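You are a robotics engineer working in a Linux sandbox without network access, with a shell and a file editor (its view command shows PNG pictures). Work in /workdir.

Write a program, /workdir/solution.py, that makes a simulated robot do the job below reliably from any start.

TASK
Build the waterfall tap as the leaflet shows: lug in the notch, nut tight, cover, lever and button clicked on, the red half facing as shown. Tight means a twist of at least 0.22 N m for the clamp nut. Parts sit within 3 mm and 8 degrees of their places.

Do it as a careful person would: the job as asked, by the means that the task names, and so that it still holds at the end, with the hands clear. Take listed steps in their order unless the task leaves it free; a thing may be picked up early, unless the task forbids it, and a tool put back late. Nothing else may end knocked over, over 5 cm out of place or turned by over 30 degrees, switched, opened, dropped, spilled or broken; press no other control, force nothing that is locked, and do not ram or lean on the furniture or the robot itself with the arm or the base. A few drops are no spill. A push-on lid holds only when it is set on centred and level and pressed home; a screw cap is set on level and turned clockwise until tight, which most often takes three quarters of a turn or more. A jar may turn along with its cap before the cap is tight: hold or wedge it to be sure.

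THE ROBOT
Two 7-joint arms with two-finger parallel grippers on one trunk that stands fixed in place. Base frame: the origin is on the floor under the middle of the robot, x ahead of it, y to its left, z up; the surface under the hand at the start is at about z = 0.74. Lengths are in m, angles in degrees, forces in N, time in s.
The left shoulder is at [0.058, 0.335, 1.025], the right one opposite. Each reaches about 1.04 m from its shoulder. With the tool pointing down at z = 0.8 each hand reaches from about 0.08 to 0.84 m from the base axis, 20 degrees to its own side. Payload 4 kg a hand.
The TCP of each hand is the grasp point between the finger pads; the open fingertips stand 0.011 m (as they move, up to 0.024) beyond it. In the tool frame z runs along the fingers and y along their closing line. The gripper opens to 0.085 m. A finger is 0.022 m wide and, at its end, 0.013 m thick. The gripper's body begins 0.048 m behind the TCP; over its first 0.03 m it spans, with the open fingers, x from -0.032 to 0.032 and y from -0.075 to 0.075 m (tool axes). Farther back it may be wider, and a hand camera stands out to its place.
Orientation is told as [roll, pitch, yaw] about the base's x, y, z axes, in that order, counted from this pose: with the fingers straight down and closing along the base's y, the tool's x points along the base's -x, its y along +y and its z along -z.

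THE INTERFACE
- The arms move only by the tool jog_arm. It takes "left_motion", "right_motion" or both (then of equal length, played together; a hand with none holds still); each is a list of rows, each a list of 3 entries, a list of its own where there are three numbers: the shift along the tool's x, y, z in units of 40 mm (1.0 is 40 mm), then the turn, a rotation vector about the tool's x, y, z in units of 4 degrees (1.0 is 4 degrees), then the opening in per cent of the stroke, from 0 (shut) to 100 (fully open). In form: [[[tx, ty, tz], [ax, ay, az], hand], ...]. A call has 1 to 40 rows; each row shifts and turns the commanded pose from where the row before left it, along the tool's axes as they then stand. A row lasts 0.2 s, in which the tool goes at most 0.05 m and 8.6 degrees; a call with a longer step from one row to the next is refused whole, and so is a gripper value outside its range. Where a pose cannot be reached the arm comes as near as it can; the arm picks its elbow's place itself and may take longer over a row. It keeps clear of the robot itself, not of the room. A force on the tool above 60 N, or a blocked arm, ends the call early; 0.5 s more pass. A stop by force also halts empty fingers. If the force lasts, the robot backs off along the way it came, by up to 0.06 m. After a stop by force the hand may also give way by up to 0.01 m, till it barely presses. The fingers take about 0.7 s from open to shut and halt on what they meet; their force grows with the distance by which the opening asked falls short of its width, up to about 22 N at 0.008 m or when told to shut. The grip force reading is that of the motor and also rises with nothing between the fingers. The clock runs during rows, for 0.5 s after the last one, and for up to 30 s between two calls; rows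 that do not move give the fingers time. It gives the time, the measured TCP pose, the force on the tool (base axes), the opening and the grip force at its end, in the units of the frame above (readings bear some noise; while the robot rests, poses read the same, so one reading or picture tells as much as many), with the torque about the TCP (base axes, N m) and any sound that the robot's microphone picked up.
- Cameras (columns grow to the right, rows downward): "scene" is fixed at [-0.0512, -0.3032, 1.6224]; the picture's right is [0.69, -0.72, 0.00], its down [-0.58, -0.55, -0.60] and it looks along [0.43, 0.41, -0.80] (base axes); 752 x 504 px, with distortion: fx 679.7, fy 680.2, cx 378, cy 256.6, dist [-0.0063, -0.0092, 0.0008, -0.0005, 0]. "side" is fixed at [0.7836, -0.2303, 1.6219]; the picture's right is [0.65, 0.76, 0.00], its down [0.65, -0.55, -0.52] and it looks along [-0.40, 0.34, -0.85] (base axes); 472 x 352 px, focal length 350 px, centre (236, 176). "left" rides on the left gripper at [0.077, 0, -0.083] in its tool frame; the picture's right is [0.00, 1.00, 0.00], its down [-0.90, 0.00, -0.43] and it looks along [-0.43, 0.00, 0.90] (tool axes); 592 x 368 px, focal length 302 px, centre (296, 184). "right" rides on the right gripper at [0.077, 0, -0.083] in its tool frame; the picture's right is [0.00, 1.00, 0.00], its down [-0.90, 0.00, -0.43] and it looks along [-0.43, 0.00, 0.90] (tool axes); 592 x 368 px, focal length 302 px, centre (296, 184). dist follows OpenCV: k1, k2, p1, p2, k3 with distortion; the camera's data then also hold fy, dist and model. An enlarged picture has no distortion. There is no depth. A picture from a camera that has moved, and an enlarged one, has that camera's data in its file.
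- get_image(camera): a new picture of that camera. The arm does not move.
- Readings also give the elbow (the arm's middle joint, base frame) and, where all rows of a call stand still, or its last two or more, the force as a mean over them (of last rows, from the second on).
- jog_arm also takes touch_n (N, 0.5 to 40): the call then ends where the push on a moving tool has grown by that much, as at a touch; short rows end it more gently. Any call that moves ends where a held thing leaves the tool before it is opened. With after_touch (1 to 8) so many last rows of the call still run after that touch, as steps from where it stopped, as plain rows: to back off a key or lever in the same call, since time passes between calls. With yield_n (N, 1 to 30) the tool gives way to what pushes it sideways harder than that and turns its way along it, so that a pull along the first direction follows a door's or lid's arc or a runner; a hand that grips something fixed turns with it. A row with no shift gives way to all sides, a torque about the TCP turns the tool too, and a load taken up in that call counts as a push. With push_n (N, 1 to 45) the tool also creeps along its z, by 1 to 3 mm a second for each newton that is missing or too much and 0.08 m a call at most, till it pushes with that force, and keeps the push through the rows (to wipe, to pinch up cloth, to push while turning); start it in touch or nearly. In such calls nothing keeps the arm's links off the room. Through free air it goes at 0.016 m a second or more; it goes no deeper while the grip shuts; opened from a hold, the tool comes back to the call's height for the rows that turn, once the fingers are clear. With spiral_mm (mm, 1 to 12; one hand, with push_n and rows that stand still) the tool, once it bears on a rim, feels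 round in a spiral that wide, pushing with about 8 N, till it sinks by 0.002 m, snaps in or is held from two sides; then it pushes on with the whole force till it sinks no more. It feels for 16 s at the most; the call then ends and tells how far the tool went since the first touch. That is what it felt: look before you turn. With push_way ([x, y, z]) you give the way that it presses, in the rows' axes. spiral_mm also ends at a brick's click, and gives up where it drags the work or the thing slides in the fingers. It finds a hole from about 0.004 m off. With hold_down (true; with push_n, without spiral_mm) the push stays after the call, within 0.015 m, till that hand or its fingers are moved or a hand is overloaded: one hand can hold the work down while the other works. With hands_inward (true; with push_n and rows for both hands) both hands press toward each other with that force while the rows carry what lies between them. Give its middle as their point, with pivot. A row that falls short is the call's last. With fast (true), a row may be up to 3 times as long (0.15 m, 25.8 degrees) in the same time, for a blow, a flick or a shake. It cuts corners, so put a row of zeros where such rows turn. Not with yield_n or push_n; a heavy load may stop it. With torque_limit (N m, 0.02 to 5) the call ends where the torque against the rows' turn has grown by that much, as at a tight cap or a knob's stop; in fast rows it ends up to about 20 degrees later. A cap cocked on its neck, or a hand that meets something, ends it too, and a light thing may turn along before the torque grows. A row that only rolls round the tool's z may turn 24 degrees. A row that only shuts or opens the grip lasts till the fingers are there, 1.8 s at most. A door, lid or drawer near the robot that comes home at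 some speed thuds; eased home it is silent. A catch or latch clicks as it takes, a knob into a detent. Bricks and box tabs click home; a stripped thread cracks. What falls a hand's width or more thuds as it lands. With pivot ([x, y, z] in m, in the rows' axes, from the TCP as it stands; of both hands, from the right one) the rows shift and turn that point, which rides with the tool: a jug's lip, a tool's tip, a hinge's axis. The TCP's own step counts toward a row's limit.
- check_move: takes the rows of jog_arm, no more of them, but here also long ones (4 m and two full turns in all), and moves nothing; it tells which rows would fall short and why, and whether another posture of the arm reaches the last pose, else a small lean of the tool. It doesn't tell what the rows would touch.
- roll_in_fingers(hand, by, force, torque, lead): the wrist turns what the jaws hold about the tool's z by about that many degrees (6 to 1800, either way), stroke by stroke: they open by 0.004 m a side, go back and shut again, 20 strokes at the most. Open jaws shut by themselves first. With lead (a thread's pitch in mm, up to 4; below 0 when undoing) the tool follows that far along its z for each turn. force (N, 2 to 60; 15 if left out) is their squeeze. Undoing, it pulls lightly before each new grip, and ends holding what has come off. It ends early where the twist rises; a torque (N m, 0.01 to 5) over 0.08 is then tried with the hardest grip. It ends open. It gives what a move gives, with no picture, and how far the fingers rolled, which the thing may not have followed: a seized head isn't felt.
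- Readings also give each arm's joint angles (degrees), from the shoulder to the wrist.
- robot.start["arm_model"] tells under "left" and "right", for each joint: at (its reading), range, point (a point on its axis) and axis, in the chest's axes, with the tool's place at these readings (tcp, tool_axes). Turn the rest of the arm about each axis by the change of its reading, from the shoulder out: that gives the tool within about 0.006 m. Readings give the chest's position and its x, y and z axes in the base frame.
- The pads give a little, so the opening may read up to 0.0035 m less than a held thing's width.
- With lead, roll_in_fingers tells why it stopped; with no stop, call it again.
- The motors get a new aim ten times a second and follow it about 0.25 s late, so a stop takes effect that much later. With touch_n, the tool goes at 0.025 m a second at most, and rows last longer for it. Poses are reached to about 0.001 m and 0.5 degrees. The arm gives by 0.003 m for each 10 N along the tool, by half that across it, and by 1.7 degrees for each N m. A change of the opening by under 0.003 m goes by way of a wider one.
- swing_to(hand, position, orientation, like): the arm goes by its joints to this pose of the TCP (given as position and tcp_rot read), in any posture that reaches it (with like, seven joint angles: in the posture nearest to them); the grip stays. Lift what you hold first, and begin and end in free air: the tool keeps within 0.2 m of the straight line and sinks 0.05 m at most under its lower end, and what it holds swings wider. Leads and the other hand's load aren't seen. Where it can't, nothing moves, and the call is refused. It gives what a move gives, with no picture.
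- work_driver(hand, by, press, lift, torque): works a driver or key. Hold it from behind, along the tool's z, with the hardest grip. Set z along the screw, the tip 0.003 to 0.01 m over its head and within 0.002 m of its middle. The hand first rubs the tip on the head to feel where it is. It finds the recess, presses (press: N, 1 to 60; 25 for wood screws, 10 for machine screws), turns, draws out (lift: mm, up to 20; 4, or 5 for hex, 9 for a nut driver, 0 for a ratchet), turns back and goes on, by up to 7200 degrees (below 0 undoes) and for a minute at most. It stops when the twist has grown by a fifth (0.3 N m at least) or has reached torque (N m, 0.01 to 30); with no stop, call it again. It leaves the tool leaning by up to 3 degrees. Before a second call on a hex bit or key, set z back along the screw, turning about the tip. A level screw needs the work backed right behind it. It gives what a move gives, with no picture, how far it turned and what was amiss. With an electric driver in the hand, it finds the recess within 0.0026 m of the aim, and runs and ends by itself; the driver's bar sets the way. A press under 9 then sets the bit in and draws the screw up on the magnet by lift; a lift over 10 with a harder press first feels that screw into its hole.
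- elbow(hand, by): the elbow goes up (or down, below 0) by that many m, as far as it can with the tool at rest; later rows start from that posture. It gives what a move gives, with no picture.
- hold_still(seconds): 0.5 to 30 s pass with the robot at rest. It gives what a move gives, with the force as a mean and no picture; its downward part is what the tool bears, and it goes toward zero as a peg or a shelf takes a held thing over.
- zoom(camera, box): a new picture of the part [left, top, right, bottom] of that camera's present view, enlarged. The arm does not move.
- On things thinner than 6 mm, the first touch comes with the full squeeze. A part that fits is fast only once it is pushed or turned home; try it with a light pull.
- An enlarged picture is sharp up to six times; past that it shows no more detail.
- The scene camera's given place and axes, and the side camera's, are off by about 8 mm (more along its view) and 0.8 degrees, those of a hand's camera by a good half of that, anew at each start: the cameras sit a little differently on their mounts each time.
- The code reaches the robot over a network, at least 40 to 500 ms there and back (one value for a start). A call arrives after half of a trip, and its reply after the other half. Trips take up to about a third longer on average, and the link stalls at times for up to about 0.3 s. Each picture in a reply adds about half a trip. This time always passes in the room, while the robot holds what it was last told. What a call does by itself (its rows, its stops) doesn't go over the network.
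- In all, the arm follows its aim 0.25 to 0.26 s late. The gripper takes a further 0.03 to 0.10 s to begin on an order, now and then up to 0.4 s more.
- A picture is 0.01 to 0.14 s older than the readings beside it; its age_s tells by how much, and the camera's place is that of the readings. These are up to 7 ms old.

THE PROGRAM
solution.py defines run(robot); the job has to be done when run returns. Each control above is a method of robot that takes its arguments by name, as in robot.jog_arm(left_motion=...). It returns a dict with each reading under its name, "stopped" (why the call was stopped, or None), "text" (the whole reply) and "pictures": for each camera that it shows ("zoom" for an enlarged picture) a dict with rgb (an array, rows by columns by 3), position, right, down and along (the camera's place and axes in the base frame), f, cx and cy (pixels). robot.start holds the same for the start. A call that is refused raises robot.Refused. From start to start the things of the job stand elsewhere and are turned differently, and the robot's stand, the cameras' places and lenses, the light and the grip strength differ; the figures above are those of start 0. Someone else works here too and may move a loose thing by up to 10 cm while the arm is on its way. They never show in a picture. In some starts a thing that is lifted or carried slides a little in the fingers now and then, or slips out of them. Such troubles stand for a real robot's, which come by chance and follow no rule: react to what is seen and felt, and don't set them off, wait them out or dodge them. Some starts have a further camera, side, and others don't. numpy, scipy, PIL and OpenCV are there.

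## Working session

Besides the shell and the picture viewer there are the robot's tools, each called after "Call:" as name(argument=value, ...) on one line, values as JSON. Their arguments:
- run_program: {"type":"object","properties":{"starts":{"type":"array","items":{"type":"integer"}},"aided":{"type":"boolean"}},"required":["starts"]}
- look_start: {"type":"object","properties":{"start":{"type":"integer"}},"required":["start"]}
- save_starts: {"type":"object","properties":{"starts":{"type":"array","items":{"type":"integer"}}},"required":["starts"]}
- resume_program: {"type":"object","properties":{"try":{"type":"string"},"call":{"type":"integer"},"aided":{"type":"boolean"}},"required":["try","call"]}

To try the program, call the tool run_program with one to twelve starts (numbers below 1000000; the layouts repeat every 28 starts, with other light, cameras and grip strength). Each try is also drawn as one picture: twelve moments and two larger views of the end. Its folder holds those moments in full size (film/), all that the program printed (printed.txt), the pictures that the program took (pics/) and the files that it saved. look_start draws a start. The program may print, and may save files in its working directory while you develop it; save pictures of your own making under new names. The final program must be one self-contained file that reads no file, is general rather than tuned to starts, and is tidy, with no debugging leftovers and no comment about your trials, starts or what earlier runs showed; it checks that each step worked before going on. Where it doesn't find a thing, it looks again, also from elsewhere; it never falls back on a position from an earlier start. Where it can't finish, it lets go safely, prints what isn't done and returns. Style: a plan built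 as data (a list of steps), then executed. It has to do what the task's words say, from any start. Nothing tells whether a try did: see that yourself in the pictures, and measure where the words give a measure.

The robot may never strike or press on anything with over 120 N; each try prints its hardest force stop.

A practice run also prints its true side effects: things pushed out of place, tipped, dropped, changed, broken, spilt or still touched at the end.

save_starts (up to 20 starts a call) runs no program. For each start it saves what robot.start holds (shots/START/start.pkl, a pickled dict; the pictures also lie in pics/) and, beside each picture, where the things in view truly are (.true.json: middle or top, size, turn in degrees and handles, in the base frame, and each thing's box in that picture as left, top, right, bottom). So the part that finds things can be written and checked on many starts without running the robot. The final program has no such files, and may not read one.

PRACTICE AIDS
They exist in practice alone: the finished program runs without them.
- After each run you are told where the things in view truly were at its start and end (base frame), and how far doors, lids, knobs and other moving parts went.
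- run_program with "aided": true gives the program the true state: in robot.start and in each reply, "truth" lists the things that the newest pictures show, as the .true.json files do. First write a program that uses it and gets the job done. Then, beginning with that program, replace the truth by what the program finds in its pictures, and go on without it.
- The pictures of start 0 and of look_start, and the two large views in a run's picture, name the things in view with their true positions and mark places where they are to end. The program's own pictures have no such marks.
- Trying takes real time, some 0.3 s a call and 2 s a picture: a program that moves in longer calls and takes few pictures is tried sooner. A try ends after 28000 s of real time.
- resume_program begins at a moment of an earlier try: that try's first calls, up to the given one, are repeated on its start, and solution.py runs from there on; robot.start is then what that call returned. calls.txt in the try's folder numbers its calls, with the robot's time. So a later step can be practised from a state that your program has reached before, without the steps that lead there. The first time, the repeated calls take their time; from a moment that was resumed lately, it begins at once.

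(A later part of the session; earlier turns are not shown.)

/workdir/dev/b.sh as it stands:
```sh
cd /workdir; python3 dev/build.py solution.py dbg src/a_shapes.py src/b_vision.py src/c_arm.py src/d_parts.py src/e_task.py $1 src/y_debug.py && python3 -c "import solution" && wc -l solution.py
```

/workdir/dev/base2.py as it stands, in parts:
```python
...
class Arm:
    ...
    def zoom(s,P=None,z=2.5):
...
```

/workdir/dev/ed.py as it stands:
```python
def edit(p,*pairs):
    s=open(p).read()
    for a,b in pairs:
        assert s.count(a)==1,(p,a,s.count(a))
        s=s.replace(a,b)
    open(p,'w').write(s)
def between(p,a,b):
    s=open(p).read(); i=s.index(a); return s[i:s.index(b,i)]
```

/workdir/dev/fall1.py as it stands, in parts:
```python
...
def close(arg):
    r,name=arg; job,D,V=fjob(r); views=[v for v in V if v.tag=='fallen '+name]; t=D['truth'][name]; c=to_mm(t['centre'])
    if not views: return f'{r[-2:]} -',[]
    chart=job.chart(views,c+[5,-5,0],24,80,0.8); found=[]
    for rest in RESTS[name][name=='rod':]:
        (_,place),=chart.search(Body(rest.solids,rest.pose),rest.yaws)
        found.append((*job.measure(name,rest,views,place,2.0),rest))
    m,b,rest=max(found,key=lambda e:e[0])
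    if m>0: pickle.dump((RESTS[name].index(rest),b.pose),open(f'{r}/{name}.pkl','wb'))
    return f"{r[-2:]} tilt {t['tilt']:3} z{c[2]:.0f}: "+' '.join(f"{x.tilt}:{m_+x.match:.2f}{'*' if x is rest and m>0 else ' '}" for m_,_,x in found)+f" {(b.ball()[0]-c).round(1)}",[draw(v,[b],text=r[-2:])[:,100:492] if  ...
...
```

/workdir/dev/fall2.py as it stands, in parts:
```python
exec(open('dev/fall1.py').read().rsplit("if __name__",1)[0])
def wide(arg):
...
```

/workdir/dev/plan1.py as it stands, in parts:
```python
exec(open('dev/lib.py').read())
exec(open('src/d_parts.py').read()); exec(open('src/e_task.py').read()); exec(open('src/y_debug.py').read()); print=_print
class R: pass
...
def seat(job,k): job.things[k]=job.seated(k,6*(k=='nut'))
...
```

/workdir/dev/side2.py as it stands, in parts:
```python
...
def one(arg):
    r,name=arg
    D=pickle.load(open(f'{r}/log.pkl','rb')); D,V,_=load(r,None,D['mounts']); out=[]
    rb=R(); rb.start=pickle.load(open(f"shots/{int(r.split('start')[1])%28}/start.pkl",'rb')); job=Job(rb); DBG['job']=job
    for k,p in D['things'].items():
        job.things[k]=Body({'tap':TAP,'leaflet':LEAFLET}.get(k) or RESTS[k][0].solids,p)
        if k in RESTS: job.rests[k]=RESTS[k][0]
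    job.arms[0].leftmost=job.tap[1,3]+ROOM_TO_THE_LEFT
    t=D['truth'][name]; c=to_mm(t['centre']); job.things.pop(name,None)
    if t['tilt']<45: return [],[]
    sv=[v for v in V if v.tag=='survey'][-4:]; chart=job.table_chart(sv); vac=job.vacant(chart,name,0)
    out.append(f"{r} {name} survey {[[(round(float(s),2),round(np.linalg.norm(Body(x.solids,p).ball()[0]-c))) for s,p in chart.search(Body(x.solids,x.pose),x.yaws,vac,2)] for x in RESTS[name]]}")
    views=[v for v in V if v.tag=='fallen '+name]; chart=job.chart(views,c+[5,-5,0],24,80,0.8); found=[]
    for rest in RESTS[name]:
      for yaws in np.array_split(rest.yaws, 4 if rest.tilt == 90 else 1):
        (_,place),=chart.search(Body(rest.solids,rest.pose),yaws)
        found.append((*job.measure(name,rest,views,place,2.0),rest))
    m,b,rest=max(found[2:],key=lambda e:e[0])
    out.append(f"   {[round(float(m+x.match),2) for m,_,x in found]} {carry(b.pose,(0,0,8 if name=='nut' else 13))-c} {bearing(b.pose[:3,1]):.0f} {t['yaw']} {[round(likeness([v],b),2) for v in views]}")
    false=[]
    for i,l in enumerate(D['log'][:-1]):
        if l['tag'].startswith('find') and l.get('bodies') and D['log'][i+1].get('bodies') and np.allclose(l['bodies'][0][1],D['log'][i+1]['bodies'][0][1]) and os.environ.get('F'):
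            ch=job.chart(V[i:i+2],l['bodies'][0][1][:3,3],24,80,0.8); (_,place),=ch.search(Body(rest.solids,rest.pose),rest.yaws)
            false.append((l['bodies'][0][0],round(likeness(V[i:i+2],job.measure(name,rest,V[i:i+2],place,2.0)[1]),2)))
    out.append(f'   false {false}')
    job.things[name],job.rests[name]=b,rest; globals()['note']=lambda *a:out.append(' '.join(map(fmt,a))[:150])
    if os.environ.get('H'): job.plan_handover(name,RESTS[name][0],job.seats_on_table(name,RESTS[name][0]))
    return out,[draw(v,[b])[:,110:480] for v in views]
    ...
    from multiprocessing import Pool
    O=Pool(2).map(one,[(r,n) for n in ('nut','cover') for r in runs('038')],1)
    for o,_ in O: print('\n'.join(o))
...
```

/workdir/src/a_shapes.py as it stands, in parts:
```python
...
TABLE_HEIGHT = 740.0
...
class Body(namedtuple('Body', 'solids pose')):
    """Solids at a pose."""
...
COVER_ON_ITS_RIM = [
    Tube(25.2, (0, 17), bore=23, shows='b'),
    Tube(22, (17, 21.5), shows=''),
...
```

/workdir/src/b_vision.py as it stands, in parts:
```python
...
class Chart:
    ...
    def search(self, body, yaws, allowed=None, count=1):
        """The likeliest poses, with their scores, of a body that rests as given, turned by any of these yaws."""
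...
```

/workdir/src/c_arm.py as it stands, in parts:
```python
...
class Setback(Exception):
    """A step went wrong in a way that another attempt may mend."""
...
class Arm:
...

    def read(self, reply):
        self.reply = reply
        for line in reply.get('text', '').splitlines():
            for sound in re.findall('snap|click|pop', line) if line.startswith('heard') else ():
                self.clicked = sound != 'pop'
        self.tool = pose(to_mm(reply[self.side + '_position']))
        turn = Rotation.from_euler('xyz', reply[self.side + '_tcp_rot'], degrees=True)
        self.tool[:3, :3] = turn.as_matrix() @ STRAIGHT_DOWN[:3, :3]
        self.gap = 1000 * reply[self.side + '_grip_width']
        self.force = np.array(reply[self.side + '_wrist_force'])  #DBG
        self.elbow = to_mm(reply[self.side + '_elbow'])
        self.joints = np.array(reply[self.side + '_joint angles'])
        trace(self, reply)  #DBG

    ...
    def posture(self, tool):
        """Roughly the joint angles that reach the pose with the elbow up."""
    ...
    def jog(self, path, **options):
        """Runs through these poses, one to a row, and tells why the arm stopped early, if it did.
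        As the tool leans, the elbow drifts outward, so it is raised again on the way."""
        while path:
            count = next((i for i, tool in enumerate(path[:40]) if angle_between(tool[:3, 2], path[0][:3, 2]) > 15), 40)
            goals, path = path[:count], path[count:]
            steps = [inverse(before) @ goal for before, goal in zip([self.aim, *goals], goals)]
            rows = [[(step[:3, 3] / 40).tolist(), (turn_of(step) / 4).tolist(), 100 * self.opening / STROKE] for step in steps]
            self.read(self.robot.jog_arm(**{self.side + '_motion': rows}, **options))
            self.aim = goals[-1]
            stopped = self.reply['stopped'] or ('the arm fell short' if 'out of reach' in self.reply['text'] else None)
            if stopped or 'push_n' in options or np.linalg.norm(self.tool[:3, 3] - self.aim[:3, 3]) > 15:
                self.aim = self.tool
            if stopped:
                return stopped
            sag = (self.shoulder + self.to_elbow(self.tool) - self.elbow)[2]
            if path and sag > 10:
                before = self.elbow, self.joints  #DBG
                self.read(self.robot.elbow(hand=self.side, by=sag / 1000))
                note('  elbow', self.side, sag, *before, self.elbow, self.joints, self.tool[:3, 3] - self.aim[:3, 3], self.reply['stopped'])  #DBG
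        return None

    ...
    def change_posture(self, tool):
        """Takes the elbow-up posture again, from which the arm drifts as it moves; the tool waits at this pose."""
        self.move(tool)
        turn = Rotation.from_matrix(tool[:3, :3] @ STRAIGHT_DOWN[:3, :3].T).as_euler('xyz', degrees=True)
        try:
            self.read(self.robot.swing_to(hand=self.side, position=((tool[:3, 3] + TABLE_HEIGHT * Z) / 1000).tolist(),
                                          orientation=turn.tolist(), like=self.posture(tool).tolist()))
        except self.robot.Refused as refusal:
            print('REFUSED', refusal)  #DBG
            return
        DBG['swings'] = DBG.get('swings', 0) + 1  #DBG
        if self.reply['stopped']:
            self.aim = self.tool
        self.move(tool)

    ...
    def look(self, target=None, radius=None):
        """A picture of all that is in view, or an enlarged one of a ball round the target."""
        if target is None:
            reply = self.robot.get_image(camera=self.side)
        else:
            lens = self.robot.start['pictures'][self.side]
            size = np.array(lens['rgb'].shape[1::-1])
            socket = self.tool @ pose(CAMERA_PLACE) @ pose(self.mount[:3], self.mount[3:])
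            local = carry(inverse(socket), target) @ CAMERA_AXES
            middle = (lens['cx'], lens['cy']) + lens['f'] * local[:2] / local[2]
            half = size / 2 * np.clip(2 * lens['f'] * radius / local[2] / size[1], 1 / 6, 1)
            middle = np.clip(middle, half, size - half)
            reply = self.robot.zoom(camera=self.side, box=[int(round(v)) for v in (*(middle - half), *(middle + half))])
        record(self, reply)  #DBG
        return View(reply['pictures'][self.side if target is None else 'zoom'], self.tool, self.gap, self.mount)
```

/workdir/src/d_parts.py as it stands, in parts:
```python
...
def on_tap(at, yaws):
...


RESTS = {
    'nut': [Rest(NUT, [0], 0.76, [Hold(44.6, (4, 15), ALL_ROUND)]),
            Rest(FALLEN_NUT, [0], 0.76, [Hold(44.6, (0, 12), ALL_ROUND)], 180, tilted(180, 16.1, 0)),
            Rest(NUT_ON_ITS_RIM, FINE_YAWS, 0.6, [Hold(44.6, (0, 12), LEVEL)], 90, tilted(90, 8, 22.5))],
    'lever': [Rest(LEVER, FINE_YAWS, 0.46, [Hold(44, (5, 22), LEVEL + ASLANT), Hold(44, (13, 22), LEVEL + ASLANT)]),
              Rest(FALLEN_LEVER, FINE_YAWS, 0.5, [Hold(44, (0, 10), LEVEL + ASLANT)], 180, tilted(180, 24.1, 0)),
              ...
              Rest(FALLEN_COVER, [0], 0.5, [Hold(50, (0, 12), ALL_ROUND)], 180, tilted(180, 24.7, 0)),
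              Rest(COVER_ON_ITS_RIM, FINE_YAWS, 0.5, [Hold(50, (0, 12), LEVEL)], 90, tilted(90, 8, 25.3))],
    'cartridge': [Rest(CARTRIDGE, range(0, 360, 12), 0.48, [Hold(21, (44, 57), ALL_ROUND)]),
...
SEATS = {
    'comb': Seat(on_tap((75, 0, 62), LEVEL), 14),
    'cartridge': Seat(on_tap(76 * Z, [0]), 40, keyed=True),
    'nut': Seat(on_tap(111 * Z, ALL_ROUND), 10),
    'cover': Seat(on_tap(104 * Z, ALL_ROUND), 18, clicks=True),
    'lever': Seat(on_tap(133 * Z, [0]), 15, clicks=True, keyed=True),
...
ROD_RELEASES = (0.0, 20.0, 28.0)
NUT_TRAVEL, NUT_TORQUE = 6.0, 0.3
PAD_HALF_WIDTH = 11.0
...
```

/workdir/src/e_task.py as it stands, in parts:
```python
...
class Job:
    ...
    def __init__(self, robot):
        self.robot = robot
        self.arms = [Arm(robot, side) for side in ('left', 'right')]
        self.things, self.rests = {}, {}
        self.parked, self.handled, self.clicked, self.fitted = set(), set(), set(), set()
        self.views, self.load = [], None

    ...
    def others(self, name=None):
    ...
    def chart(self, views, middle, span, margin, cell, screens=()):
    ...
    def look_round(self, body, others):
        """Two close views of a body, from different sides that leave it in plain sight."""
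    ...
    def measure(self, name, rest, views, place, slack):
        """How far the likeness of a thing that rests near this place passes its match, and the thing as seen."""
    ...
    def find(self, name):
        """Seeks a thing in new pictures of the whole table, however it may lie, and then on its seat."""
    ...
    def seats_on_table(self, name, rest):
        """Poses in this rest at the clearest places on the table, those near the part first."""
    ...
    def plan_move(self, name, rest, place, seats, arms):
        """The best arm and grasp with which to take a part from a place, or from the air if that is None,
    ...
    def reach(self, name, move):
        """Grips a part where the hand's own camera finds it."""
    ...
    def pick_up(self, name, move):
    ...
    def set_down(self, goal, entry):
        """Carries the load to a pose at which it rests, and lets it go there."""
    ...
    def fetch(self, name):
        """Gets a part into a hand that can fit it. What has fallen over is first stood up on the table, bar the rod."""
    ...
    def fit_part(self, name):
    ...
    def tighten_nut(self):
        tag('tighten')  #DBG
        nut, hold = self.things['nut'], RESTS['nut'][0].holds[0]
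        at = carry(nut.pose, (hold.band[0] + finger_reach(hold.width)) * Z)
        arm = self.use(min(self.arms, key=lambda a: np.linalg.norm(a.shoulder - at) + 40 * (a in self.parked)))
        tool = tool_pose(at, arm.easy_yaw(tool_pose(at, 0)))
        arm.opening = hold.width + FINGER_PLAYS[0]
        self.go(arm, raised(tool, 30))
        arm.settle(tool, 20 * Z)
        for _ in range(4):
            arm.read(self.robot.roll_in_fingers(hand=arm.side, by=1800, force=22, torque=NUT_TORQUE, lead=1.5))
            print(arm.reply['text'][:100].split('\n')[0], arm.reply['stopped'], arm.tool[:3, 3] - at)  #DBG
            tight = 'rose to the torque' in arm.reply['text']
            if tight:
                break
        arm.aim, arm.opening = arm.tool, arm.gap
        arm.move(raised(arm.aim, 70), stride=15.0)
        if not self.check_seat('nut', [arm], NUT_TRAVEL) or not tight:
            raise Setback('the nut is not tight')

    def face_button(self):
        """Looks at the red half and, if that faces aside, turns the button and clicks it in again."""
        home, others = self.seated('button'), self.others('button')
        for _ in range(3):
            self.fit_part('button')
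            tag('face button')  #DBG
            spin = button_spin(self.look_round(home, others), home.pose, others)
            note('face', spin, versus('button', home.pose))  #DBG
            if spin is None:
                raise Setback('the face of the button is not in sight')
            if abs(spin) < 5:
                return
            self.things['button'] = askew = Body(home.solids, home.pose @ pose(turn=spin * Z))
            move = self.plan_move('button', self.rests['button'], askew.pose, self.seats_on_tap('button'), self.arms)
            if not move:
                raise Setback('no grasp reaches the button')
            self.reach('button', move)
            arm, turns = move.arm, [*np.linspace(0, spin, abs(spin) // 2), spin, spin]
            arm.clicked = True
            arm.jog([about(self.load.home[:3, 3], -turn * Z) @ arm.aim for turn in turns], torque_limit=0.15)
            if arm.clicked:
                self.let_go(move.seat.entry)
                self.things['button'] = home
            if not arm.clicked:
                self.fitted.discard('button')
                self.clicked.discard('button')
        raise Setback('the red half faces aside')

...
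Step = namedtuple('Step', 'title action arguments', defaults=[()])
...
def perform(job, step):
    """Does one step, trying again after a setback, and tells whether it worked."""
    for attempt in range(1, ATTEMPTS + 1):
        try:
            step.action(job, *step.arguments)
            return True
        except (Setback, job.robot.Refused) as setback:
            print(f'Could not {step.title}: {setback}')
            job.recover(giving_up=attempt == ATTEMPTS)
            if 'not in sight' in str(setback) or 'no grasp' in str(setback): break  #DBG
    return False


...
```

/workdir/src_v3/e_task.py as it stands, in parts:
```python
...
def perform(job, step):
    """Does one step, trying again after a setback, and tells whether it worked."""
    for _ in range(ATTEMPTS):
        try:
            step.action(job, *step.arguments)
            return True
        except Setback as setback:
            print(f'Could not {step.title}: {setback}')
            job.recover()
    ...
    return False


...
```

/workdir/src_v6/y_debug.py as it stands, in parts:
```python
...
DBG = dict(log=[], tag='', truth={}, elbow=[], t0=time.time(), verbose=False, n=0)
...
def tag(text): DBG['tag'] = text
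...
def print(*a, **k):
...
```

View /workdir/v/a.png

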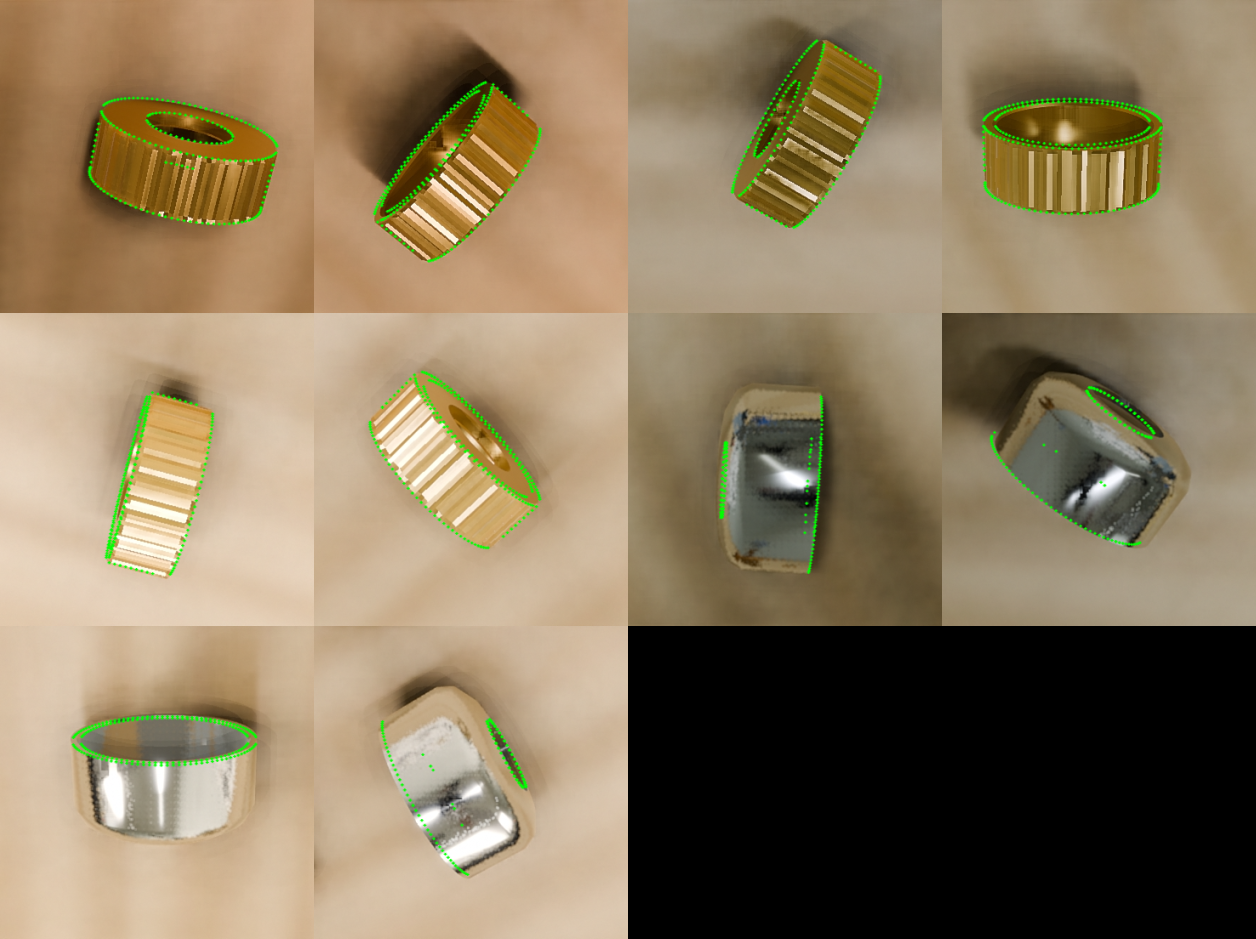

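```bash
cd /workdir; export OMP_NUM_THREADS=1 OPENBLAS_NUM_THREADS=1; python3 - <<'EOF'
exec(open('dev/ed.py').read())
edit('dev/fall1.py',("""        (_,place),=chart.search(Body(rest.solids,rest.pose),rest.yaws)
        found.append((*job.measure(name,rest,views,place,2.0),rest))
""","""        f=[]
        for yaws in np.array_split(rest.yaws, 4 if rest.tilt == 90 else 1):
            (_,place),=chart.search(Body(rest.solids,rest.pose),yaws)
            f.append((*job.measure(name,rest,views,place,2.0),rest))
        found.append(max(f,key=lambda e:e[0]))
"""),("    if m>0: pickle.dump","    if 0: pickle.dump"))
EOF
F=1 python3 dev/side2.py | grep false; timeout 500 python3 dev/fall1.py nut,cover,lever
```

```text
   false [('nut', 0.21), ('lever', 0.28), ('stand', 0.41), ('cover', 0.3), ('cartridge', 0.31), ('button', 0.23), ('comb', 0.3), ('nut', 0.22)]
   false [('nut', 0.23), ('lever', 0.33), ('stand', 0.42), ('cover', 0.3), ('cartridge', 0.21), ('button', 0.43), ('comb', 0.3)]
   false [('nut', 0.15), ('lever', 0.29), ('stand', 0.37), ('cover', 0.28), ('cartridge', 0.24), ('button', 0.17), ('comb', 0.36)]
   false [('nut', 0.13), ('lever', 0.59), ('stand', 0.25), ('cover', 0.34), ('cartridge', 0.33), ('button', 0.48), ('comb', 0.54)]
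   false [('nut', 0.17), ('lever', 0.33), ('stand', 0.22), ('cover', 0.18), ('cartridge', 0.33), ('button', 0.09), ('comb', 0.17)]
nut
  29 tilt   0 z8: 0:0.94* 180:0.41  90:0.20  [-0.2 -0.2  0.1]
  30 tilt   0 z8: 0:0.93* 180:0.43  90:0.32  [0.1 0.3 0.1]
  32 tilt 180 z8: 0:0.70  180:0.94* 90:0.38  [-0.1  0.5  0.1]
  33 -
  34 tilt 180 z8: 0:0.72  180:0.92* 90:0.23  [0.5 0.7 0.1]
  36 tilt   0 z8: 0:0.92* 180:0.41  90:0.32  [-0.6 -0.3  0.1]
  37 tilt   0 z8: 0:0.91* 180:0.44  90:0.21  [-0.  -0.2  0.1]
  38 tilt 180 z8: 0:0.82  180:0.94* 90:0.25  [-0.   0.8  0.1]
  39 tilt   0 z8: 0:0.94* 180:0.42  90:0.26  [ 0.5 -0.2  0.1]
  40 tilt 180 z8: 0:0.78  180:0.94* 90:0.38  [ 0.3 -0.1  0.1]
cover
  29 tilt 180 z13: 0:0.44  180:0.72* 90:0.37  [-0.3  0.1 -0.6]
  30 tilt 180 z13: 0:0.44  180:0.63* 90:0.30  [-0.6  1.  -0.6]
  32 tilt 180 z13: 0:0.48  180:0.69* 90:0.32  [-0.7 -0.8 -0.6]
  33 tilt   0 z13: 0:0.63* 180:0.38  90:0.27  [ 0.1 -0.4 -0.7]
  34 tilt 180 z13: 0:0.46  180:0.61* 90:0.24  [ 0.2  0.6 -0.6]
  36 tilt   0 z13: 0:0.72* 180:0.39  90:0.33  [-0.3 -0.4 -0.7]
  37 tilt   0 z13: 0:0.62* 180:0.36  90:0.29  [-0.1 -0.7 -0.7]
  38 tilt 180 z13: 0:0.45  180:0.65* 90:0.22  [-0.2 -0.8 -0.6]
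  39 tilt   0 z13: 0:0.65* 180:0.38  90:0.34  [-0.2 -0.9 -0.7]
  40 tilt 180 z13: 0:0.41  180:0.63* 90:0.35  [ 0.4 -1.5 -0.6]
lever
  29 tilt 180 z12: 0:0.34  180:0.64* 90:0.27  90:0.26  [ 2.8 -0.   0.1]
  30 tilt  90 z19: 0:0.18  180:0.18  90:0.28  90:0.60* [0.1 6.7 3.4]
  32 tilt 180 z12: 0:0.36  180:0.66* 90:0.22  90:0.17  [0.5 2.8 0.1]
  33 tilt   0 z12: 0:0.61* 180:0.46  90:0.34  90:0.30  [0.2 0.2 0. ]
  34 tilt   0 z12: 0:0.68* 180:0.45  90:0.35  90:0.30  [-1.4  0.1  0.1]
  36 tilt   0 z12: 0:0.70* 180:0.38  90:0.26  90:0.31  [-1.1 -2.3  0.1]
  37 tilt 180 z12: 0:0.39  180:0.62* 90:0.15  90:0.19  [1.7 2.  0.1]
  38 tilt   0 z12: 0:0.61* 180:0.44  90:0.30  90:0.31  [0.2 1.2 0.1]
  39 tilt  20 z26: 0:0.48* 180:-0.06  90:0.32  90:0.33  [ -1.   -0.2 -13.9]
  40 tilt 180 z12: 0:0.35  180:0.62* 90:0.16  90:0.20  [0.1 0.9 0.1]
```

```bash
cd /workdir; export OMP_NUM_THREADS=1 OPENBLAS_NUM_THREADS=1; sed -i "s/Tube(25.2, (0, 17), bore=23, shows='b'),/Tube(25.2, (0, 17), bore=22.6, shows='bs'),/" src/a_shapes.py; sed -i "s/for n in ('nut','cover')/for n in os.environ.get('N','nut,cover').split(',')/" dev/side2.py; N=cover F=1 python3 dev/side2.py
```

```text
runs/038_start148 cover survey [[(0.13, 15), (0.08, 20)], [(0.1, 15), (0.08, 152)], [(0.24, 7), (0.2, 154)]]
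   [0.23, 0.2, 0.24, 0.65, 0.27, 0.75] [-0.8 -0.3 -0.7] 60 60.0 [0.81, 0.68]
   false [('nut', 0.12), ('lever', 0.34), ('stand', 0.18), ('cover', 0.35), ('cartridge', 0.32), ('button', 0.43), ('comb', 0.47)]
runs/038_start149 cover survey [[(0.1, 19), (0.08, 16)], [(0.09, 17), (0.05, 15)], [(0.13, 9), (0.13, 303)]]
   [0.15, 0.17, 0.39, 0.4, 0.61, 0.62] [-0.2 -1.6 -0.7] -0 0.0 [0.7, 0.49]
   false [('nut', 0.17), ('lever', 0.35), ('stand', 0.21), ('cover', 0.26), ('cartridge', 0.31), ('button', 0.07), ('comb', 0.16)]
```

```bash
cd /workdir; sed -i "s/Rest(COVER_ON_ITS_RIM, FINE_YAWS, 0.5,/Rest(COVER_ON_ITS_RIM, FINE_YAWS, 0.53,/" src/d_parts.py; cat > dev/h_wheel.py <<'EOF'


def lay(job, name):
    rest = RESTS[name][2]
    if name not in job.things: job.find(name)
    if job.rests[name].tilt: return
    move = job.plan_move(name, RESTS[name][0], job.things[name].pose, job.seats_on_table(name, rest), job.arms)
    if not move: return print('Could not plan lay', name)
    job.pick_up(name, move); job.set_down(move.goal, move.seat.entry)
    tag('fallen ' + name); job.look_round(Body(rest.solids, move.goal), job.others(name))
    print('sim-test laid', name, DBG['truth'][name]['tilt'])
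def askew(job):
    true = SEATS['button']
    SEATS['button'] = true._replace(poses=on_tap(151 * Z, [25 * (-1) ** int(job.robot.start['left_position'][1] * 1e4)]))
    try: job.fetch('button')
    finally: SEATS['button'] = true
    job.fit_part('button')
PLAN = PLAN[:6] + [Step('lay nut', lay, ['nut'])] + PLAN[6:8] + [Step('lay cover', lay, ['cover'])] + PLAN[8:11] + [Step('askew', askew)] + PLAN[11:]
EOF
sh dev/b.sh dev/h_wheel.py
```

```text
1829 solution.py
```

Call:
run_program(starts=[148,149,159,160,161,162], aided=true)

```text
start 148: the program ran to its end; ended at 1888 s after 747 calls; force stops 0; side effects: none; picture: runs/039_start148/film.png
truly, at the start (base frame, m): flow comb middle [0.399, -0.05, 0.753], turned -118.0 degrees; tap cartridge middle [0.308, -0.222, 0.775], turned -143.0 degrees; pop-up rod middle [0.446, 0.119, 0.79], turned -91.0 degrees; clamp nut middle [0.277, -0.09, 0.748], turned 27.0 degrees; dome cover middle [0.513, -0.038, 0.753], turned -125.0 degrees; mixer lever middle [0.486, -0.368, 0.752], turned -4.0 degrees; red and blue index button middle [0.479, -0.102, 0.747], turned 123.0 degrees; rod stand middle [0.445, 0.12, 0.756], turned -91.0 degrees; leaflet middle [0.718, -0.246, 0.873], turned -99.0 degrees
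truly, at the end (base frame, m): flow comb middle [0.33, -0.13, 0.815], turned -90.0 degrees; tap cartridge middle [0.404, -0.13, 0.851], turned -90.0 degrees; pop-up rod middle [0.447, -0.13, 0.8], turned 13.0 degrees; clamp nut middle [0.405, -0.13, 0.853], turned 127.0 degrees; dome cover middle [0.405, -0.13, 0.857], turned 63.0 degrees; mixer lever middle [0.383, -0.13, 0.885], turned -90.0 degrees; red and blue index button middle [0.405, -0.13, 0.899], turned -90.0 degrees; rod stand middle [0.445, 0.12, 0.756], turned -91.0 degrees
Could not lay nut: the fingers missed the nut
sim-test laid nut 90
sim-test laid cover 90
sim 1888.3 real 2977 pictures 131 calls 618 max left elbow y 0.4272 swings 18 turn 0.6

start 149: the program ran to its end; ended at 1430 s after 593 calls; force stops 0; side effects: none; picture: runs/039_start149/film.png
truly, at the start (base frame, m): flow comb middle [0.501, 0.126, 0.753], turned 78.0 degrees; tap cartridge middle [0.403, -0.014, 0.775], turned -180.0 degrees; pop-up rod middle [0.589, 0.133, 0.79], turned -64.0 degrees; clamp nut middle [0.363, 0.058, 0.748], turned -143.0 degrees; dome cover middle [0.428, -0.202, 0.753], turned 146.0 degrees; mixer lever middle [0.603, 0.022, 0.752], turned -147.0 degrees; red and blue index button middle [0.514, 0.036, 0.747], turned -40.0 degrees; rod stand middle [0.588, 0.134, 0.756], turned -64.0 degrees
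truly, at the end (base frame, m): flow comb middle [0.43, -0.081, 0.815], turned 90.0 degrees; tap cartridge middle [0.503, -0.081, 0.851], turned -91.0 degrees; pop-up rod middle [0.546, -0.08, 0.8], turned 37.0 degrees; clamp nut middle [0.505, -0.08, 0.853], turned -7.0 degrees; dome cover middle [0.505, -0.08, 0.857], turned -58.0 degrees; mixer lever middle [0.483, -0.08, 0.885], turned -92.0 degrees; red and blue index button middle [0.504, -0.081, 0.899], turned -91.0 degrees; rod stand middle [0.588, 0.133, 0.756], turned -64.0 degrees
sim-test laid nut 90
Could not lay cover: stopped in row 18 (right hand): the held thing left the tool; the commanded pose is now the measured one
sim 1429.6 real 2238 pictures 113 calls 482 max left elbow y 0.4578 swings 9 turn 0.5

start 159: the program ran to its end; ended at 1614 s after 628 calls; force stops 0; side effects: none; picture: runs/039_start159/film.png
truly, at the start (base frame, m): flow comb middle [0.623, -0.053, 0.753], turned -95.0 degrees; tap cartridge middle [0.675, 0.039, 0.775], turned -54.0 degrees; pop-up rod middle [0.552, 0.19, 0.79], turned -81.0 degrees; clamp nut middle [0.681, 0.224, 0.748], turned 63.0 degrees; dome cover middle [0.445, 0.091, 0.753], turned -5.0 degrees; mixer lever middle [0.639, -0.195, 0.752], turned -14.0 degrees; red and blue index button middle [0.48, -0.033, 0.747], turned 4.0 degrees; rod stand middle [0.551, 0.192, 0.756], turned -81.0 degrees
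truly, at the end (base frame, m): flow comb middle [0.479, 0.02, 0.815], turned -90.0 degrees; tap cartridge middle [0.554, 0.02, 0.851], turned -90.0 degrees; pop-up rod middle [0.597, 0.02, 0.8], turned 25.0 degrees; clamp nut middle [0.555, 0.02, 0.853], turned -36.0 degrees; dome cover middle [0.555, 0.02, 0.857], turned -162.0 degrees; mixer lever middle [0.533, 0.02, 0.885], turned -90.0 degrees; red and blue index button middle [0.555, 0.02, 0.899], turned -88.0 degrees; rod stand middle [0.551, 0.191, 0.756], turned -81.0 degrees
sim-test laid nut 90
sim-test laid cover 90
sim 1614.2 real 2551 pictures 117 calls 513 max left elbow y 0.4011 swings 12 turn 0.6

start 160: the program ran to its end; ended at 1787 s after 718 calls; force stops 0; side effects: none; picture: runs/039_start160/film.png
truly, at the start (base frame, m): flow comb middle [0.527, 0.043, 0.753], turned -166.0 degrees; tap cartridge middle [0.278, 0.125, 0.775], turned 118.0 degrees; pop-up rod middle [0.307, 0.216, 0.79], turned -83.0 degrees; clamp nut middle [0.271, 0.035, 0.748], turned 56.0 degrees; dome cover middle [0.478, -0.163, 0.753], turned 99.0 degrees; mixer lever middle [0.298, -0.122, 0.752], turned -19.0 degrees; red and blue index button middle [0.419, -0.107, 0.747], turned 113.0 degrees; rod stand middle [0.306, 0.217, 0.756], turned -83.0 degrees; leaflet middle [0.719, -0.147, 0.873], turned -94.0 degrees
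truly, at the end (base frame, m): flow comb middle [0.329, -0.03, 0.815], turned 90.0 degrees; tap cartridge middle [0.404, -0.03, 0.851], turned -91.0 degrees; pop-up rod middle [0.447, -0.03, 0.8], turned -98.0 degrees; clamp nut middle [0.405, -0.03, 0.853], turned -69.0 degrees; dome cover middle [0.405, -0.03, 0.857], turned 83.0 degrees; mixer lever middle [0.383, -0.029, 0.885], turned -91.0 degrees; red and blue index button middle [0.405, -0.03, 0.899], turned -89.0 degrees; rod stand middle [0.306, 0.216, 0.756], turned -83.0 degrees
Could not lay nut: stopped in row 7 (left hand): the held thing left the tool; the commanded pose is now the measured one
Could not lay nut: the fingers missed the nut
sim-test laid nut 90
sim-test laid cover 90
Could not click the cover on: stopped in row 9 (left hand): the held thing left the tool; the commanded pose is now the measured one
sim 1786.6 real 2732 pictures 131 calls 589 max left elbow y 0.4784 swings 24 turn 0.5

start 161: the program ran to its end; ended at 1716 s after 619 calls; force stops 0; side effects: none; picture: runs/039_start161/film.png
truly, at the start (base frame, m): flow comb middle [0.487, 0.114, 0.753], turned 37.0 degrees; tap cartridge middle [0.321, 0.362, 0.775], turned -43.0 degrees; pop-up rod middle [0.411, 0.209, 0.79], turned -123.0 degrees; clamp nut middle [0.282, 0.028, 0.748], turned 14.0 degrees; dome cover middle [0.441, -0.231, 0.753], turned -54.0 degrees; mixer lever middle [0.516, -0.012, 0.752], turned 102.0 degrees; red and blue index button middle [0.297, 0.299, 0.747], turned -138.0 degrees; rod stand middle [0.411, 0.21, 0.756], turned -123.0 degrees; leaflet middle [0.703, -0.052, 0.873], turned -93.0 degrees
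truly, at the end (base frame, m): flow comb middle [0.33, 0.069, 0.815], turned 90.0 degrees; tap cartridge middle [0.403, 0.07, 0.851], turned -89.0 degrees; pop-up rod middle [0.447, 0.07, 0.8], turned -17.0 degrees; clamp nut middle [0.405, 0.07, 0.853], turned -43.0 degrees; dome cover middle [0.405, 0.07, 0.857], turned 117.0 degrees; mixer lever middle [0.383, 0.07, 0.885], turned -89.0 degrees; red and blue index button middle [0.405, 0.07, 0.899], turned -90.0 degrees; rod stand middle [0.411, 0.21, 0.756], turned -123.0 degrees
sim-test laid nut 90
sim-test laid cover 90
sim 1716.1 real 2478 pictures 115 calls 506 max left elbow y 0.4316 swings 17 turn 0.9

start 162: the program ran to its end; ended at 1561 s after 639 calls; force stops 0; side effects: none; picture: runs/039_start162/film.png
truly, at the start (base frame, m): flow comb middle [0.319, -0.214, 0.753], turned -159.0 degrees; tap cartridge middle [0.235, -0.013, 0.775], turned 172.0 degrees; pop-up rod middle [0.31, 0.033, 0.79], turned -103.0 degrees; clamp nut middle [0.364, 0.154, 0.748], turned -14.0 degrees; dome cover middle [0.432, -0.188, 0.753], turned 73.0 degrees; mixer lever middle [0.409, -0.007, 0.752], turned -19.0 degrees; red and blue index button middle [0.487, -0.124, 0.747], turned 143.0 degrees; rod stand middle [0.31, 0.034, 0.756], turned -103.0 degrees; leaflet middle [0.722, -0.016, 0.873], turned -98.0 degrees
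truly, at the end (base frame, m): flow comb middle [0.33, -0.08, 0.815], turned -90.0 degrees; tap cartridge middle [0.403, -0.08, 0.851], turned -91.0 degrees; pop-up rod middle [0.447, -0.08, 0.8], turned 3.0 degrees; clamp nut middle [0.405, -0.08, 0.853], turned 79.0 degrees; dome cover middle [0.405, -0.08, 0.857], turned -169.0 degrees; mixer lever middle [0.383, -0.08, 0.885], turned -89.0 degrees; red and blue index button middle [0.405, -0.08, 0.899], turned -90.0 degrees; rod stand middle [0.31, 0.034, 0.756], turned -103.0 degrees
sim-test laid nut 90
Could not set the nut on: the fingers missed the nut
sim-test laid cover 90
sim 1560.8 real 2496 pictures 126 calls 515 max left elbow y 0.429 swings 9 turn 0.7
```

```bash
cd /workdir; for s in 148 149 159 160 161 162; do echo "== $s"; grep -h "face \|pop\|snap\|^\[[0-9]*\] handover" runs/039_start$s/trace.txt | cut -c1-130 | sed 's/postures.*//'; done
```

```text
== 148
[673] handover nut 90 cost 9.03 giver right room 8.42 
[793] handover nut 114 cost 8.93 giver left room 8.17 
[1304] handover cover 25 cost 9.34 giver left room 3.85 
    [1489] insert cover l [ 405.1 -131.3  128.9] F[ 0.3  0.4 -0.4] gap 50.5 | row 14 (left hand): touch | heard: snap
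    [1600] insert lever r [ 403.6 -128.8  160.1] F[-1.7  0.6 -0.5] gap 44.1 | row 3 (right hand): it sank and bears again, or is h
    [1690] insert button r [ 401.3 -124.4  184.2] F[0.8 0.1 0.6] gap 18.9 | row 10 (right hand): touch | heard: snap
[1714] face -26 err [-0.7 -0.7  0.6] yaw 27 tilt 0
    [1743] pick button r [ 403.5 -129.8  183.1] F[-0.6  0.   0.6] gap 18.7 |  | heard: pop
    [1764] insert button r [ 404.1 -129.7  183.2] F[-0.3  0.4  0.5] gap 18.7 | row 7 (right hand): touch | heard: snap
[1780] face 0 err [-0.7 -0.7  0.6] yaw 0 tilt 0
== 149
[488] handover nut 45 cost 8.04 giver left room 7.00 
[929] handover cover 196 cost 9.62 giver left room 9.68 
    [1126] insert cover r [504.9 -80.  129.2] F[-0.8  0.8 -1.6] gap 50.5 | row 13 (right hand): touch | heard: snap
    [1189] insert lever r [505.5 -80.1 159.8] F[-0.2  0.1  0. ] gap 43.6 | row 8 (right hand): touch | heard: snap
    [1259] insert button r [503.8 -80.6 182.9] F[ 2.   1.4 -0.1] gap 18.9 | row 3 (right hand): it sank and bears again, or is hel
[1276] face -25 err [-0.4  0.2  0.7] yaw 26 tilt 0
    [1302] pick button r [503.7 -81.3 183.2] F[1.1 2.  0.2] gap 18.7 |  | heard: pop
[1316] face 0 err [0.6 0.2 0.7] yaw 1 tilt 0
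== 159
[528] handover nut 46 cost 12.28 giver left room 4.16 
[1027] handover cover 51 cost 8.75 giver right room 3.85 
    [1200] insert cover r [554.9  20.6 129.4] F[ 2.2  1.7 -1.4] gap 50.3 | row 14 (right hand): touch | heard: snap
    [1290] insert lever r [555.   20.1 160.2] F[ 1.8  1.9 -1.7] gap 44.0 | row 11 (right hand): touch | heard: snap
    [1383] insert button l [550.2  18.9 184.2] F[-1.  -0.1 -0.2] gap 18.8 | row 7 (left hand): touch | heard: snap
[1409] face 25 err [ 0.5 -0.1  0.6] yaw -26 tilt 0
    [1447] pick button l [555.4  20.9 182.8] F[ 0.2 -0.6  0. ] gap 18.8 |  | heard: pop
    [1475] insert button l [555.2  20.3 182.8] F[ 0.  -0.2  0. ] gap 18.8 | row 3 (left hand): it sank and bears again, or is held
[1494] face 2 err [ 0.5 -0.1  0.6] yaw -2 tilt 0
== 160
[753] handover nut 44 cost 7.37 giver right room 7.00 
[1217] handover cover 47 cost 11.12 giver right room 3.85 
    [1423] insert cover r [405.1 -30.1 129.6] F[-0.5  1.1 -1.8] gap 50.8 | row 13 (right hand): touch | heard: snap
    [1526] insert lever l [405.1 -29.9 160.7] F[-0.1  0.5  1.7] gap 43.6 | row 6 (left hand): touch | heard: snap
    [1618] insert button r [404.5 -24.1 184.3] F[ 0.6 -0.2  0.1] gap 18.8 | row 7 (right hand): touch | heard: snap
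[1638] face 24 err [ 0.1 -0.1 -0.2] yaw -25 tilt 0
[1673] face 0 err [ 0.1 -0.1 -0.2] yaw -1 tilt 0
== 161
[623] handover nut 49 cost 6.68 giver left room 7.00 
[1147] handover cover 47 cost 10.09 giver right room 3.85 
    [1352] insert cover r [405.1  70.2 129.8] F[ 0.9  1.1 -2.2] gap 50.7 | row 13 (right hand): touch | heard: snap
    [1440] insert lever r [405.2  70.1 160. ] F[-0.8 -1.   1.5] gap 44.1 | row 3 (right hand): it sank and bears again, or is held
    [1522] insert button l [409.8  71.5 184.2] F[0.3 0.  0. ] gap 18.9 | row 3 (left hand): it sank and bears again, or is held fr
[1548] face -25 err [ 0.5 -0.5 -0. ] yaw 25 tilt 0
[1596] face 0 err [ 0.5 -0.5 -0. ] yaw 0 tilt 0
== 162
[515] handover nut 25 cost 11.21 giver left room 4.16 
[1063] handover cover 48 cost 10.60 giver left room 3.85 
    [1235] insert cover r [405.9 -80.  129.2] F[-1.  -3.6 -1.8] gap 50.8 | row 13 (right hand): touch | heard: snap
    [1308] insert lever r [404.4 -79.9 160. ] F[-1.4  0.  -0.5] gap 44.1 | row 3 (right hand): it sank and bears again, or is held
    [1376] insert button r [402.6 -78.3 182.8] F[0.7 0.3 0.8] gap 18.7 | row 7 (right hand): touch | heard: snap
[1394] face 25 err [0.3 0.5 0.5] yaw -25 tilt 0
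    [1424] pick button r [405.2 -79.3 183.1] F[-0.7  0.2  0. ] gap 18.7 |  | heard: pop
    [1444] insert button r [405.6 -79.7 183.3] F[0.  0.4 0.3] gap 18.7 | row 7 (right hand): touch | heard: snap
[1459] face 0 err [0.3 0.5 0.5] yaw 0 tilt 0
```

```bash
cd /workdir; grep -A5 "face -25" runs/039_start149/trace.txt | cut -c1-300;  grep -A5 "face -25" runs/039_start161/trace.txt | cut -c1-300; grep -h -o "heard:.*" runs/039*/trace.txt | sort | uniq -c
```

```text
[1276] face -25 err [-0.4  0.2  0.7] yaw 26 tilt 0
[1276] plan button right cost 3.71 open 35.00 leans 0 0 tcp [-0.   0.  31.3] twists -67 -42 len 554 554
[1288] pick button button like 0.85 [503.9  -81.17 151.66] err [-1.1 -0.2  0.7] yaw 0 tilt 0
    [1302] pick button r [503.7 -81.3 183.2] F[1.1 2.  0.2] gap 18.7 |  | heard: pop
[1316] face 0 err [0.6 0.2 0.7] yaw 1 tilt 0
[1316] plan rod left cost 4.99 open 30.00 leans 2 0 tcp [ -0.8  -2.9 101.5] twists -71 52 len 590 657
[1548] face -25 err [ 0.5 -0.5 -0. ] yaw 25 tilt 0
[1548] plan button left cost 3.37 open 35.00 leans 0 0 tcp [-0.   0.  31.3] twists 25 50 len 480 480
[1561] pick button button like 0.87 [404.84  70.12 150.96] err [-0.2  0.1 -0. ] yaw -0 tilt 0
[1596] face 0 err [ 0.5 -0.5 -0. ] yaw 0 tilt 0
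[1596] plan rod left cost 4.46 open 30.00 leans 2 0 tcp [ -0.8  -2.9 101.5] twists -71 46 len 393 490
[1616] pick rod rod like 0.71 [411.62 210.11   4.01] err [0.6 1.1 0. ] yaw -147 tilt 2
      4 heard: pop
     21 heard: snap
      2 heard: thud
```

```bash
cd /workdir; export OMP_NUM_THREADS=1 OPENBLAS_NUM_THREADS=1; cp -r src src_v7; cat > /tmp/e17.py <<'EOF'
exec(open('dev/ed.py').read())
edit('src/e_task.py',
("""            self.reach('button', move)
            arm, turns = move.arm, [*np.linspace(0, spin, abs(spin) // 2), spin, spin]
            arm.clicked = True
""","""            arm, turns = move.arm, [*np.linspace(0, spin, abs(spin) // 2), spin, spin]
            arm.clicked = True
            self.reach('button', move)
"""),
("""            arm.read(self.robot.roll_in_fingers(hand=arm.side, by=1800, force=22, torque=NUT_TORQUE, lead=1.5))
""","""            arm.read(arm.ask('roll_in_fingers', hand=arm.side, by=1800, force=22, torque=NUT_TORQUE, lead=NUT_PITCH))
"""),
("        except (Setback, job.robot.Refused) as setback:","        except Setback as setback:"),
("        self.robot = robot\n        self.arms","        self.robot = robot  #DBG\n        self.arms"))
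edit('src/d_parts.py',("NUT_TRAVEL, NUT_TORQUE = 6.0, 0.3","NUT_TRAVEL, NUT_PITCH, NUT_TORQUE = 6.0, 1.5, 0.3"))
edit('src/c_arm.py',
("""    def read(self, reply):
""","""    def ask(self, control, **arguments):
        try:
            return getattr(self.robot, control)(**arguments)
        except self.robot.Refused as refusal:
            raise Setback(f'{control} was refused: {refusal}') from refusal

    def read(self, reply):
        \"\"\"Takes the readings from a reply. A snap tells that a part has clicked home, a pop that it is loose again.\"\"\"
"""),
("self.read(self.robot.jog_arm(**{self.side + '_motion': rows}, **options))","self.read(self.ask('jog_arm', **{self.side + '_motion': rows}, **options))"),
("self.read(self.robot.elbow(hand=self.side, by=sag / 1000))","self.read(self.ask('elbow', hand=self.side, by=sag / 1000))"),
("""        try:
            self.read(self.robot.swing_to(hand=self.side, position=((tool[:3, 3] + TABLE_HEIGHT * Z) / 1000).tolist(),
                                          orientation=turn.tolist(), like=self.posture(tool).tolist()))
        except self.robot.Refused as refusal:
            print('REFUSED', refusal)  #DBG
            return
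""","""        try:
            self.read(self.ask('swing_to', hand=self.side, position=((tool[:3, 3] + TABLE_HEIGHT * Z) / 1000).tolist(),
                               orientation=turn.tolist(), like=self.posture(tool).tolist()))
        except Setback:
            print('REFUSED swing')  #DBG
            return
"""),
("self.robot.get_image(camera=self.side)","self.ask('get_image', camera=self.side)"),
("self.robot.zoom(camera=self.side, box","self.ask('zoom', camera=self.side, box"))
EOF
python3 /tmp/e17.py; python3 dev/build.py /tmp/final.py no src/a_shapes.py src/b_vision.py src/c_arm.py src/d_parts.py src/e_task.py; wc -l /tmp/final.py; awk 'length>120' /tmp/final.py | wc -l; awk 'length>120 {print length": "FNR": "$0}' /tmp/final.py | cut -c1-200; python3 -m pyflakes /tmp/final.py 2>&1 | head; python3 - <<'EOF'
import ast,re
s=open('/tmp/final.py').read(); t=ast.parse(s)
names=set()
for n in ast.walk(t):
    if isinstance(n,(ast.FunctionDef,ast.ClassDef)): names.add(n.name)
    if isinstance(n,ast.Name) and isinstance(n.ctx,ast.Store): names.add(n.id)
    if isinstance(n,ast.Attribute) and isinstance(n.ctx,ast.Store): names.add(n.attr)
    if isinstance(n,ast.alias): names.add(n.asname or n.name)
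print([n for n in names if len(re.findall(r'\b'+n+r'\b',s))<2])
EOF
```

```text
1701 /tmp/final.py
33
121: 299:                for half, thickness, front, back in ((11, 8, 0, 38), (11, 14, 6, 38), (13, 22, 24, 45), (14, 32, 36, 58))]
122: 405:         return edges[broadside, :3], uv[broadside], unit(ways[broadside, ::-1] * [1, -1]), edges[broadside, 6].astype(int)
121: 472:         patches = {tint: np.array(skin)[in_sight(np.array(skin), eye, [body])] for tint, skin in patches.items() if skin}
125: 484:         for (x, y), height, weight in zip(corners, np.round(points[:, 2] / 3) * 3, np.resize(weights, len(points)).tolist()):
125: 576:                 weights = np.concatenate([mark[4] for mark in marks]) / (1 + ((miss + slopes @ change) / (0.4 * reach)) ** 2)
134: 735:                          angle_between(elbow, forearm), self.outward * bearing([knuckle @ hinge, knuckle @ np.cross(forearm, hinge)]),
127: 762:             rows = [[(step[:3, 3] / 40).tolist(), (turn_of(step) / 4).tolist(), 100 * self.opening / STROKE] for step in steps]
125: 801:         options = [tool_pose([*tool[:2, 3], max(level, tool[2, 3])], yaw, share * lean) for share in (1, 0.75, 0.5, 0.25, 0)]
127: 802:         return next((option for option in options if self.strain(option) < np.inf), options[0]) if level > tool[2, 3] else tool
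121: 870:             reply = self.ask('zoom', camera=self.side, box=[int(round(v)) for v in (*(middle - half), *(middle + half))])
131: 912:                      pose(22 * Z, 9.4 * Y) @ pose(turn=90 * up * X) @ pose(-12 * Z)) for up, solids in LEVER_ON_ITS_SIDE.items())],
137: 918:                   Rest(FALLEN_CARTRIDGE, FINE_YAWS, 0.5, [Hold(30, (4, 28), LEVEL), Hold(30, (4, 28), ASLANT)], 90, tilted(90, 25, 15))],
129: 922:                     [Hold(13.2, (0, 5), LEVEL), Hold(14.8, (-5, 5), CROSSWISE, pose(7.4 * Z, -90 * Y))], 90, tilted(90, 8, 9.5)),
128: 926:                   [Hold(32, (0, 13), LEVEL), Hold(27, (-3.5, 6), CROSSWISE, pose(13.5 * Z, -90 * Y))], 90, tilted(90, 13.5, 6)),
126: 927:              Rest(FALLEN_COMB, FINE_YAWS, 0.45, [Hold(12, (0, 13), CROSSWISE)], 90, tilted(90, 13.5, 16) @ pose(turn=90 * Z)),
124: 931:                  [Hold(6, (44, 66), LEVEL), Hold(14, (77, 88), LEVEL), Hold(6, (18, 40), LEVEL)], 90, tilted(87, 50, 5.6))],
121: 984:         place = tool_pose(spot, roll, -give.arm.outward * slope * heading(swing)) @ inverse(pose(take.pick[:3, 3], axis))
122: 1141:         """Pictures straight down with both hands; a row gives x, the middle y, the hands' distance from it and height."""
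126: 1158:             score, place = max((Chart([view], (525, 0), (275, 300), 135, 3.0).search(Body(TAP, pose()), range(150, 211, 6))[0]
126: 1216:             choices.append((np.array([self.effort(arm, [tool]) + 0.08 * (arm in self.parked) for tool in tools]), tools, arm))
133: 1234:             model, spreads = lambda v: pose([*v[:2], 0]) @ about(middle, v[2] * Z) @ place, (3, 3, 8 if len(rest.yaws) > 1 else 0.01)
122: 1268:                     for _, place in chart.search(Body(rest.solids, raised(rest.pose, floor)), rest.yaws, vacant, count=3)]
133: 1305:         return [seat._replace(poses=[raised(self.tap @ place, short) for place in seat.poses], entry=seat.entry - short, short=short)
132: 1313:         spots = carry(self.tap, [(x, y, 0) for x in (-40, 0, 40) for y in (-270, -220, -170, -120, 120, 170, 220, 270)]) * [1, 1, 0]
136: 1352:                 taking = cost + (np.ones(len(arms)) if place is None else costs_at(place @ pick, self.lift(name, place), opening, True))
129: 1366:             give = self.plan_move(name, lying._replace(holds=lying.holds[:1]), place, [Seat([place], 16.0, keyed=True)], [giver])
140: 1375:                         plans += [(cost + effort, give, take, meeting) for effort, meeting in meetings(give, take, spot) if effort < np.inf]
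130: 1460:         gaps = {part: self.things[part].distance(skin).min() for part in SEATS if part in self.things and part not in self.fitted}
124: 1469:         hand, bones, holding = hand_skin(arm.opening), holder.bones(holder.tool), Body(hand_solids(holder.gap), holder.tool)
122: 1504:         self.load.track(self.watch(watchers, self.load.body), self.others() + [Body(hand_solids(arm.gap)[:11], arm.tool)])
122: 1548:         body = Body(rest.solids, fit(views, rest.solids, lambda v: start @ pose(v[:3], v[3:]), spreads, others, 1.5, 1.0))
121: 1577:             if (name == 'rod' or not self.rests[name].tilt) and self.take(name, RESTS[name][0], self.seats_on_tap(name)):
132: 1656: CALIBRATION_VIEWS = [(270, -125, 17, 0, 0), (300, -60, 20, 22, 12), (390, 0, 14, 0, 0), (290, 60, 28, 0, -16), (260, 125, 17, 0, 0),
python3.13: No module named pyflakes
['run']
```

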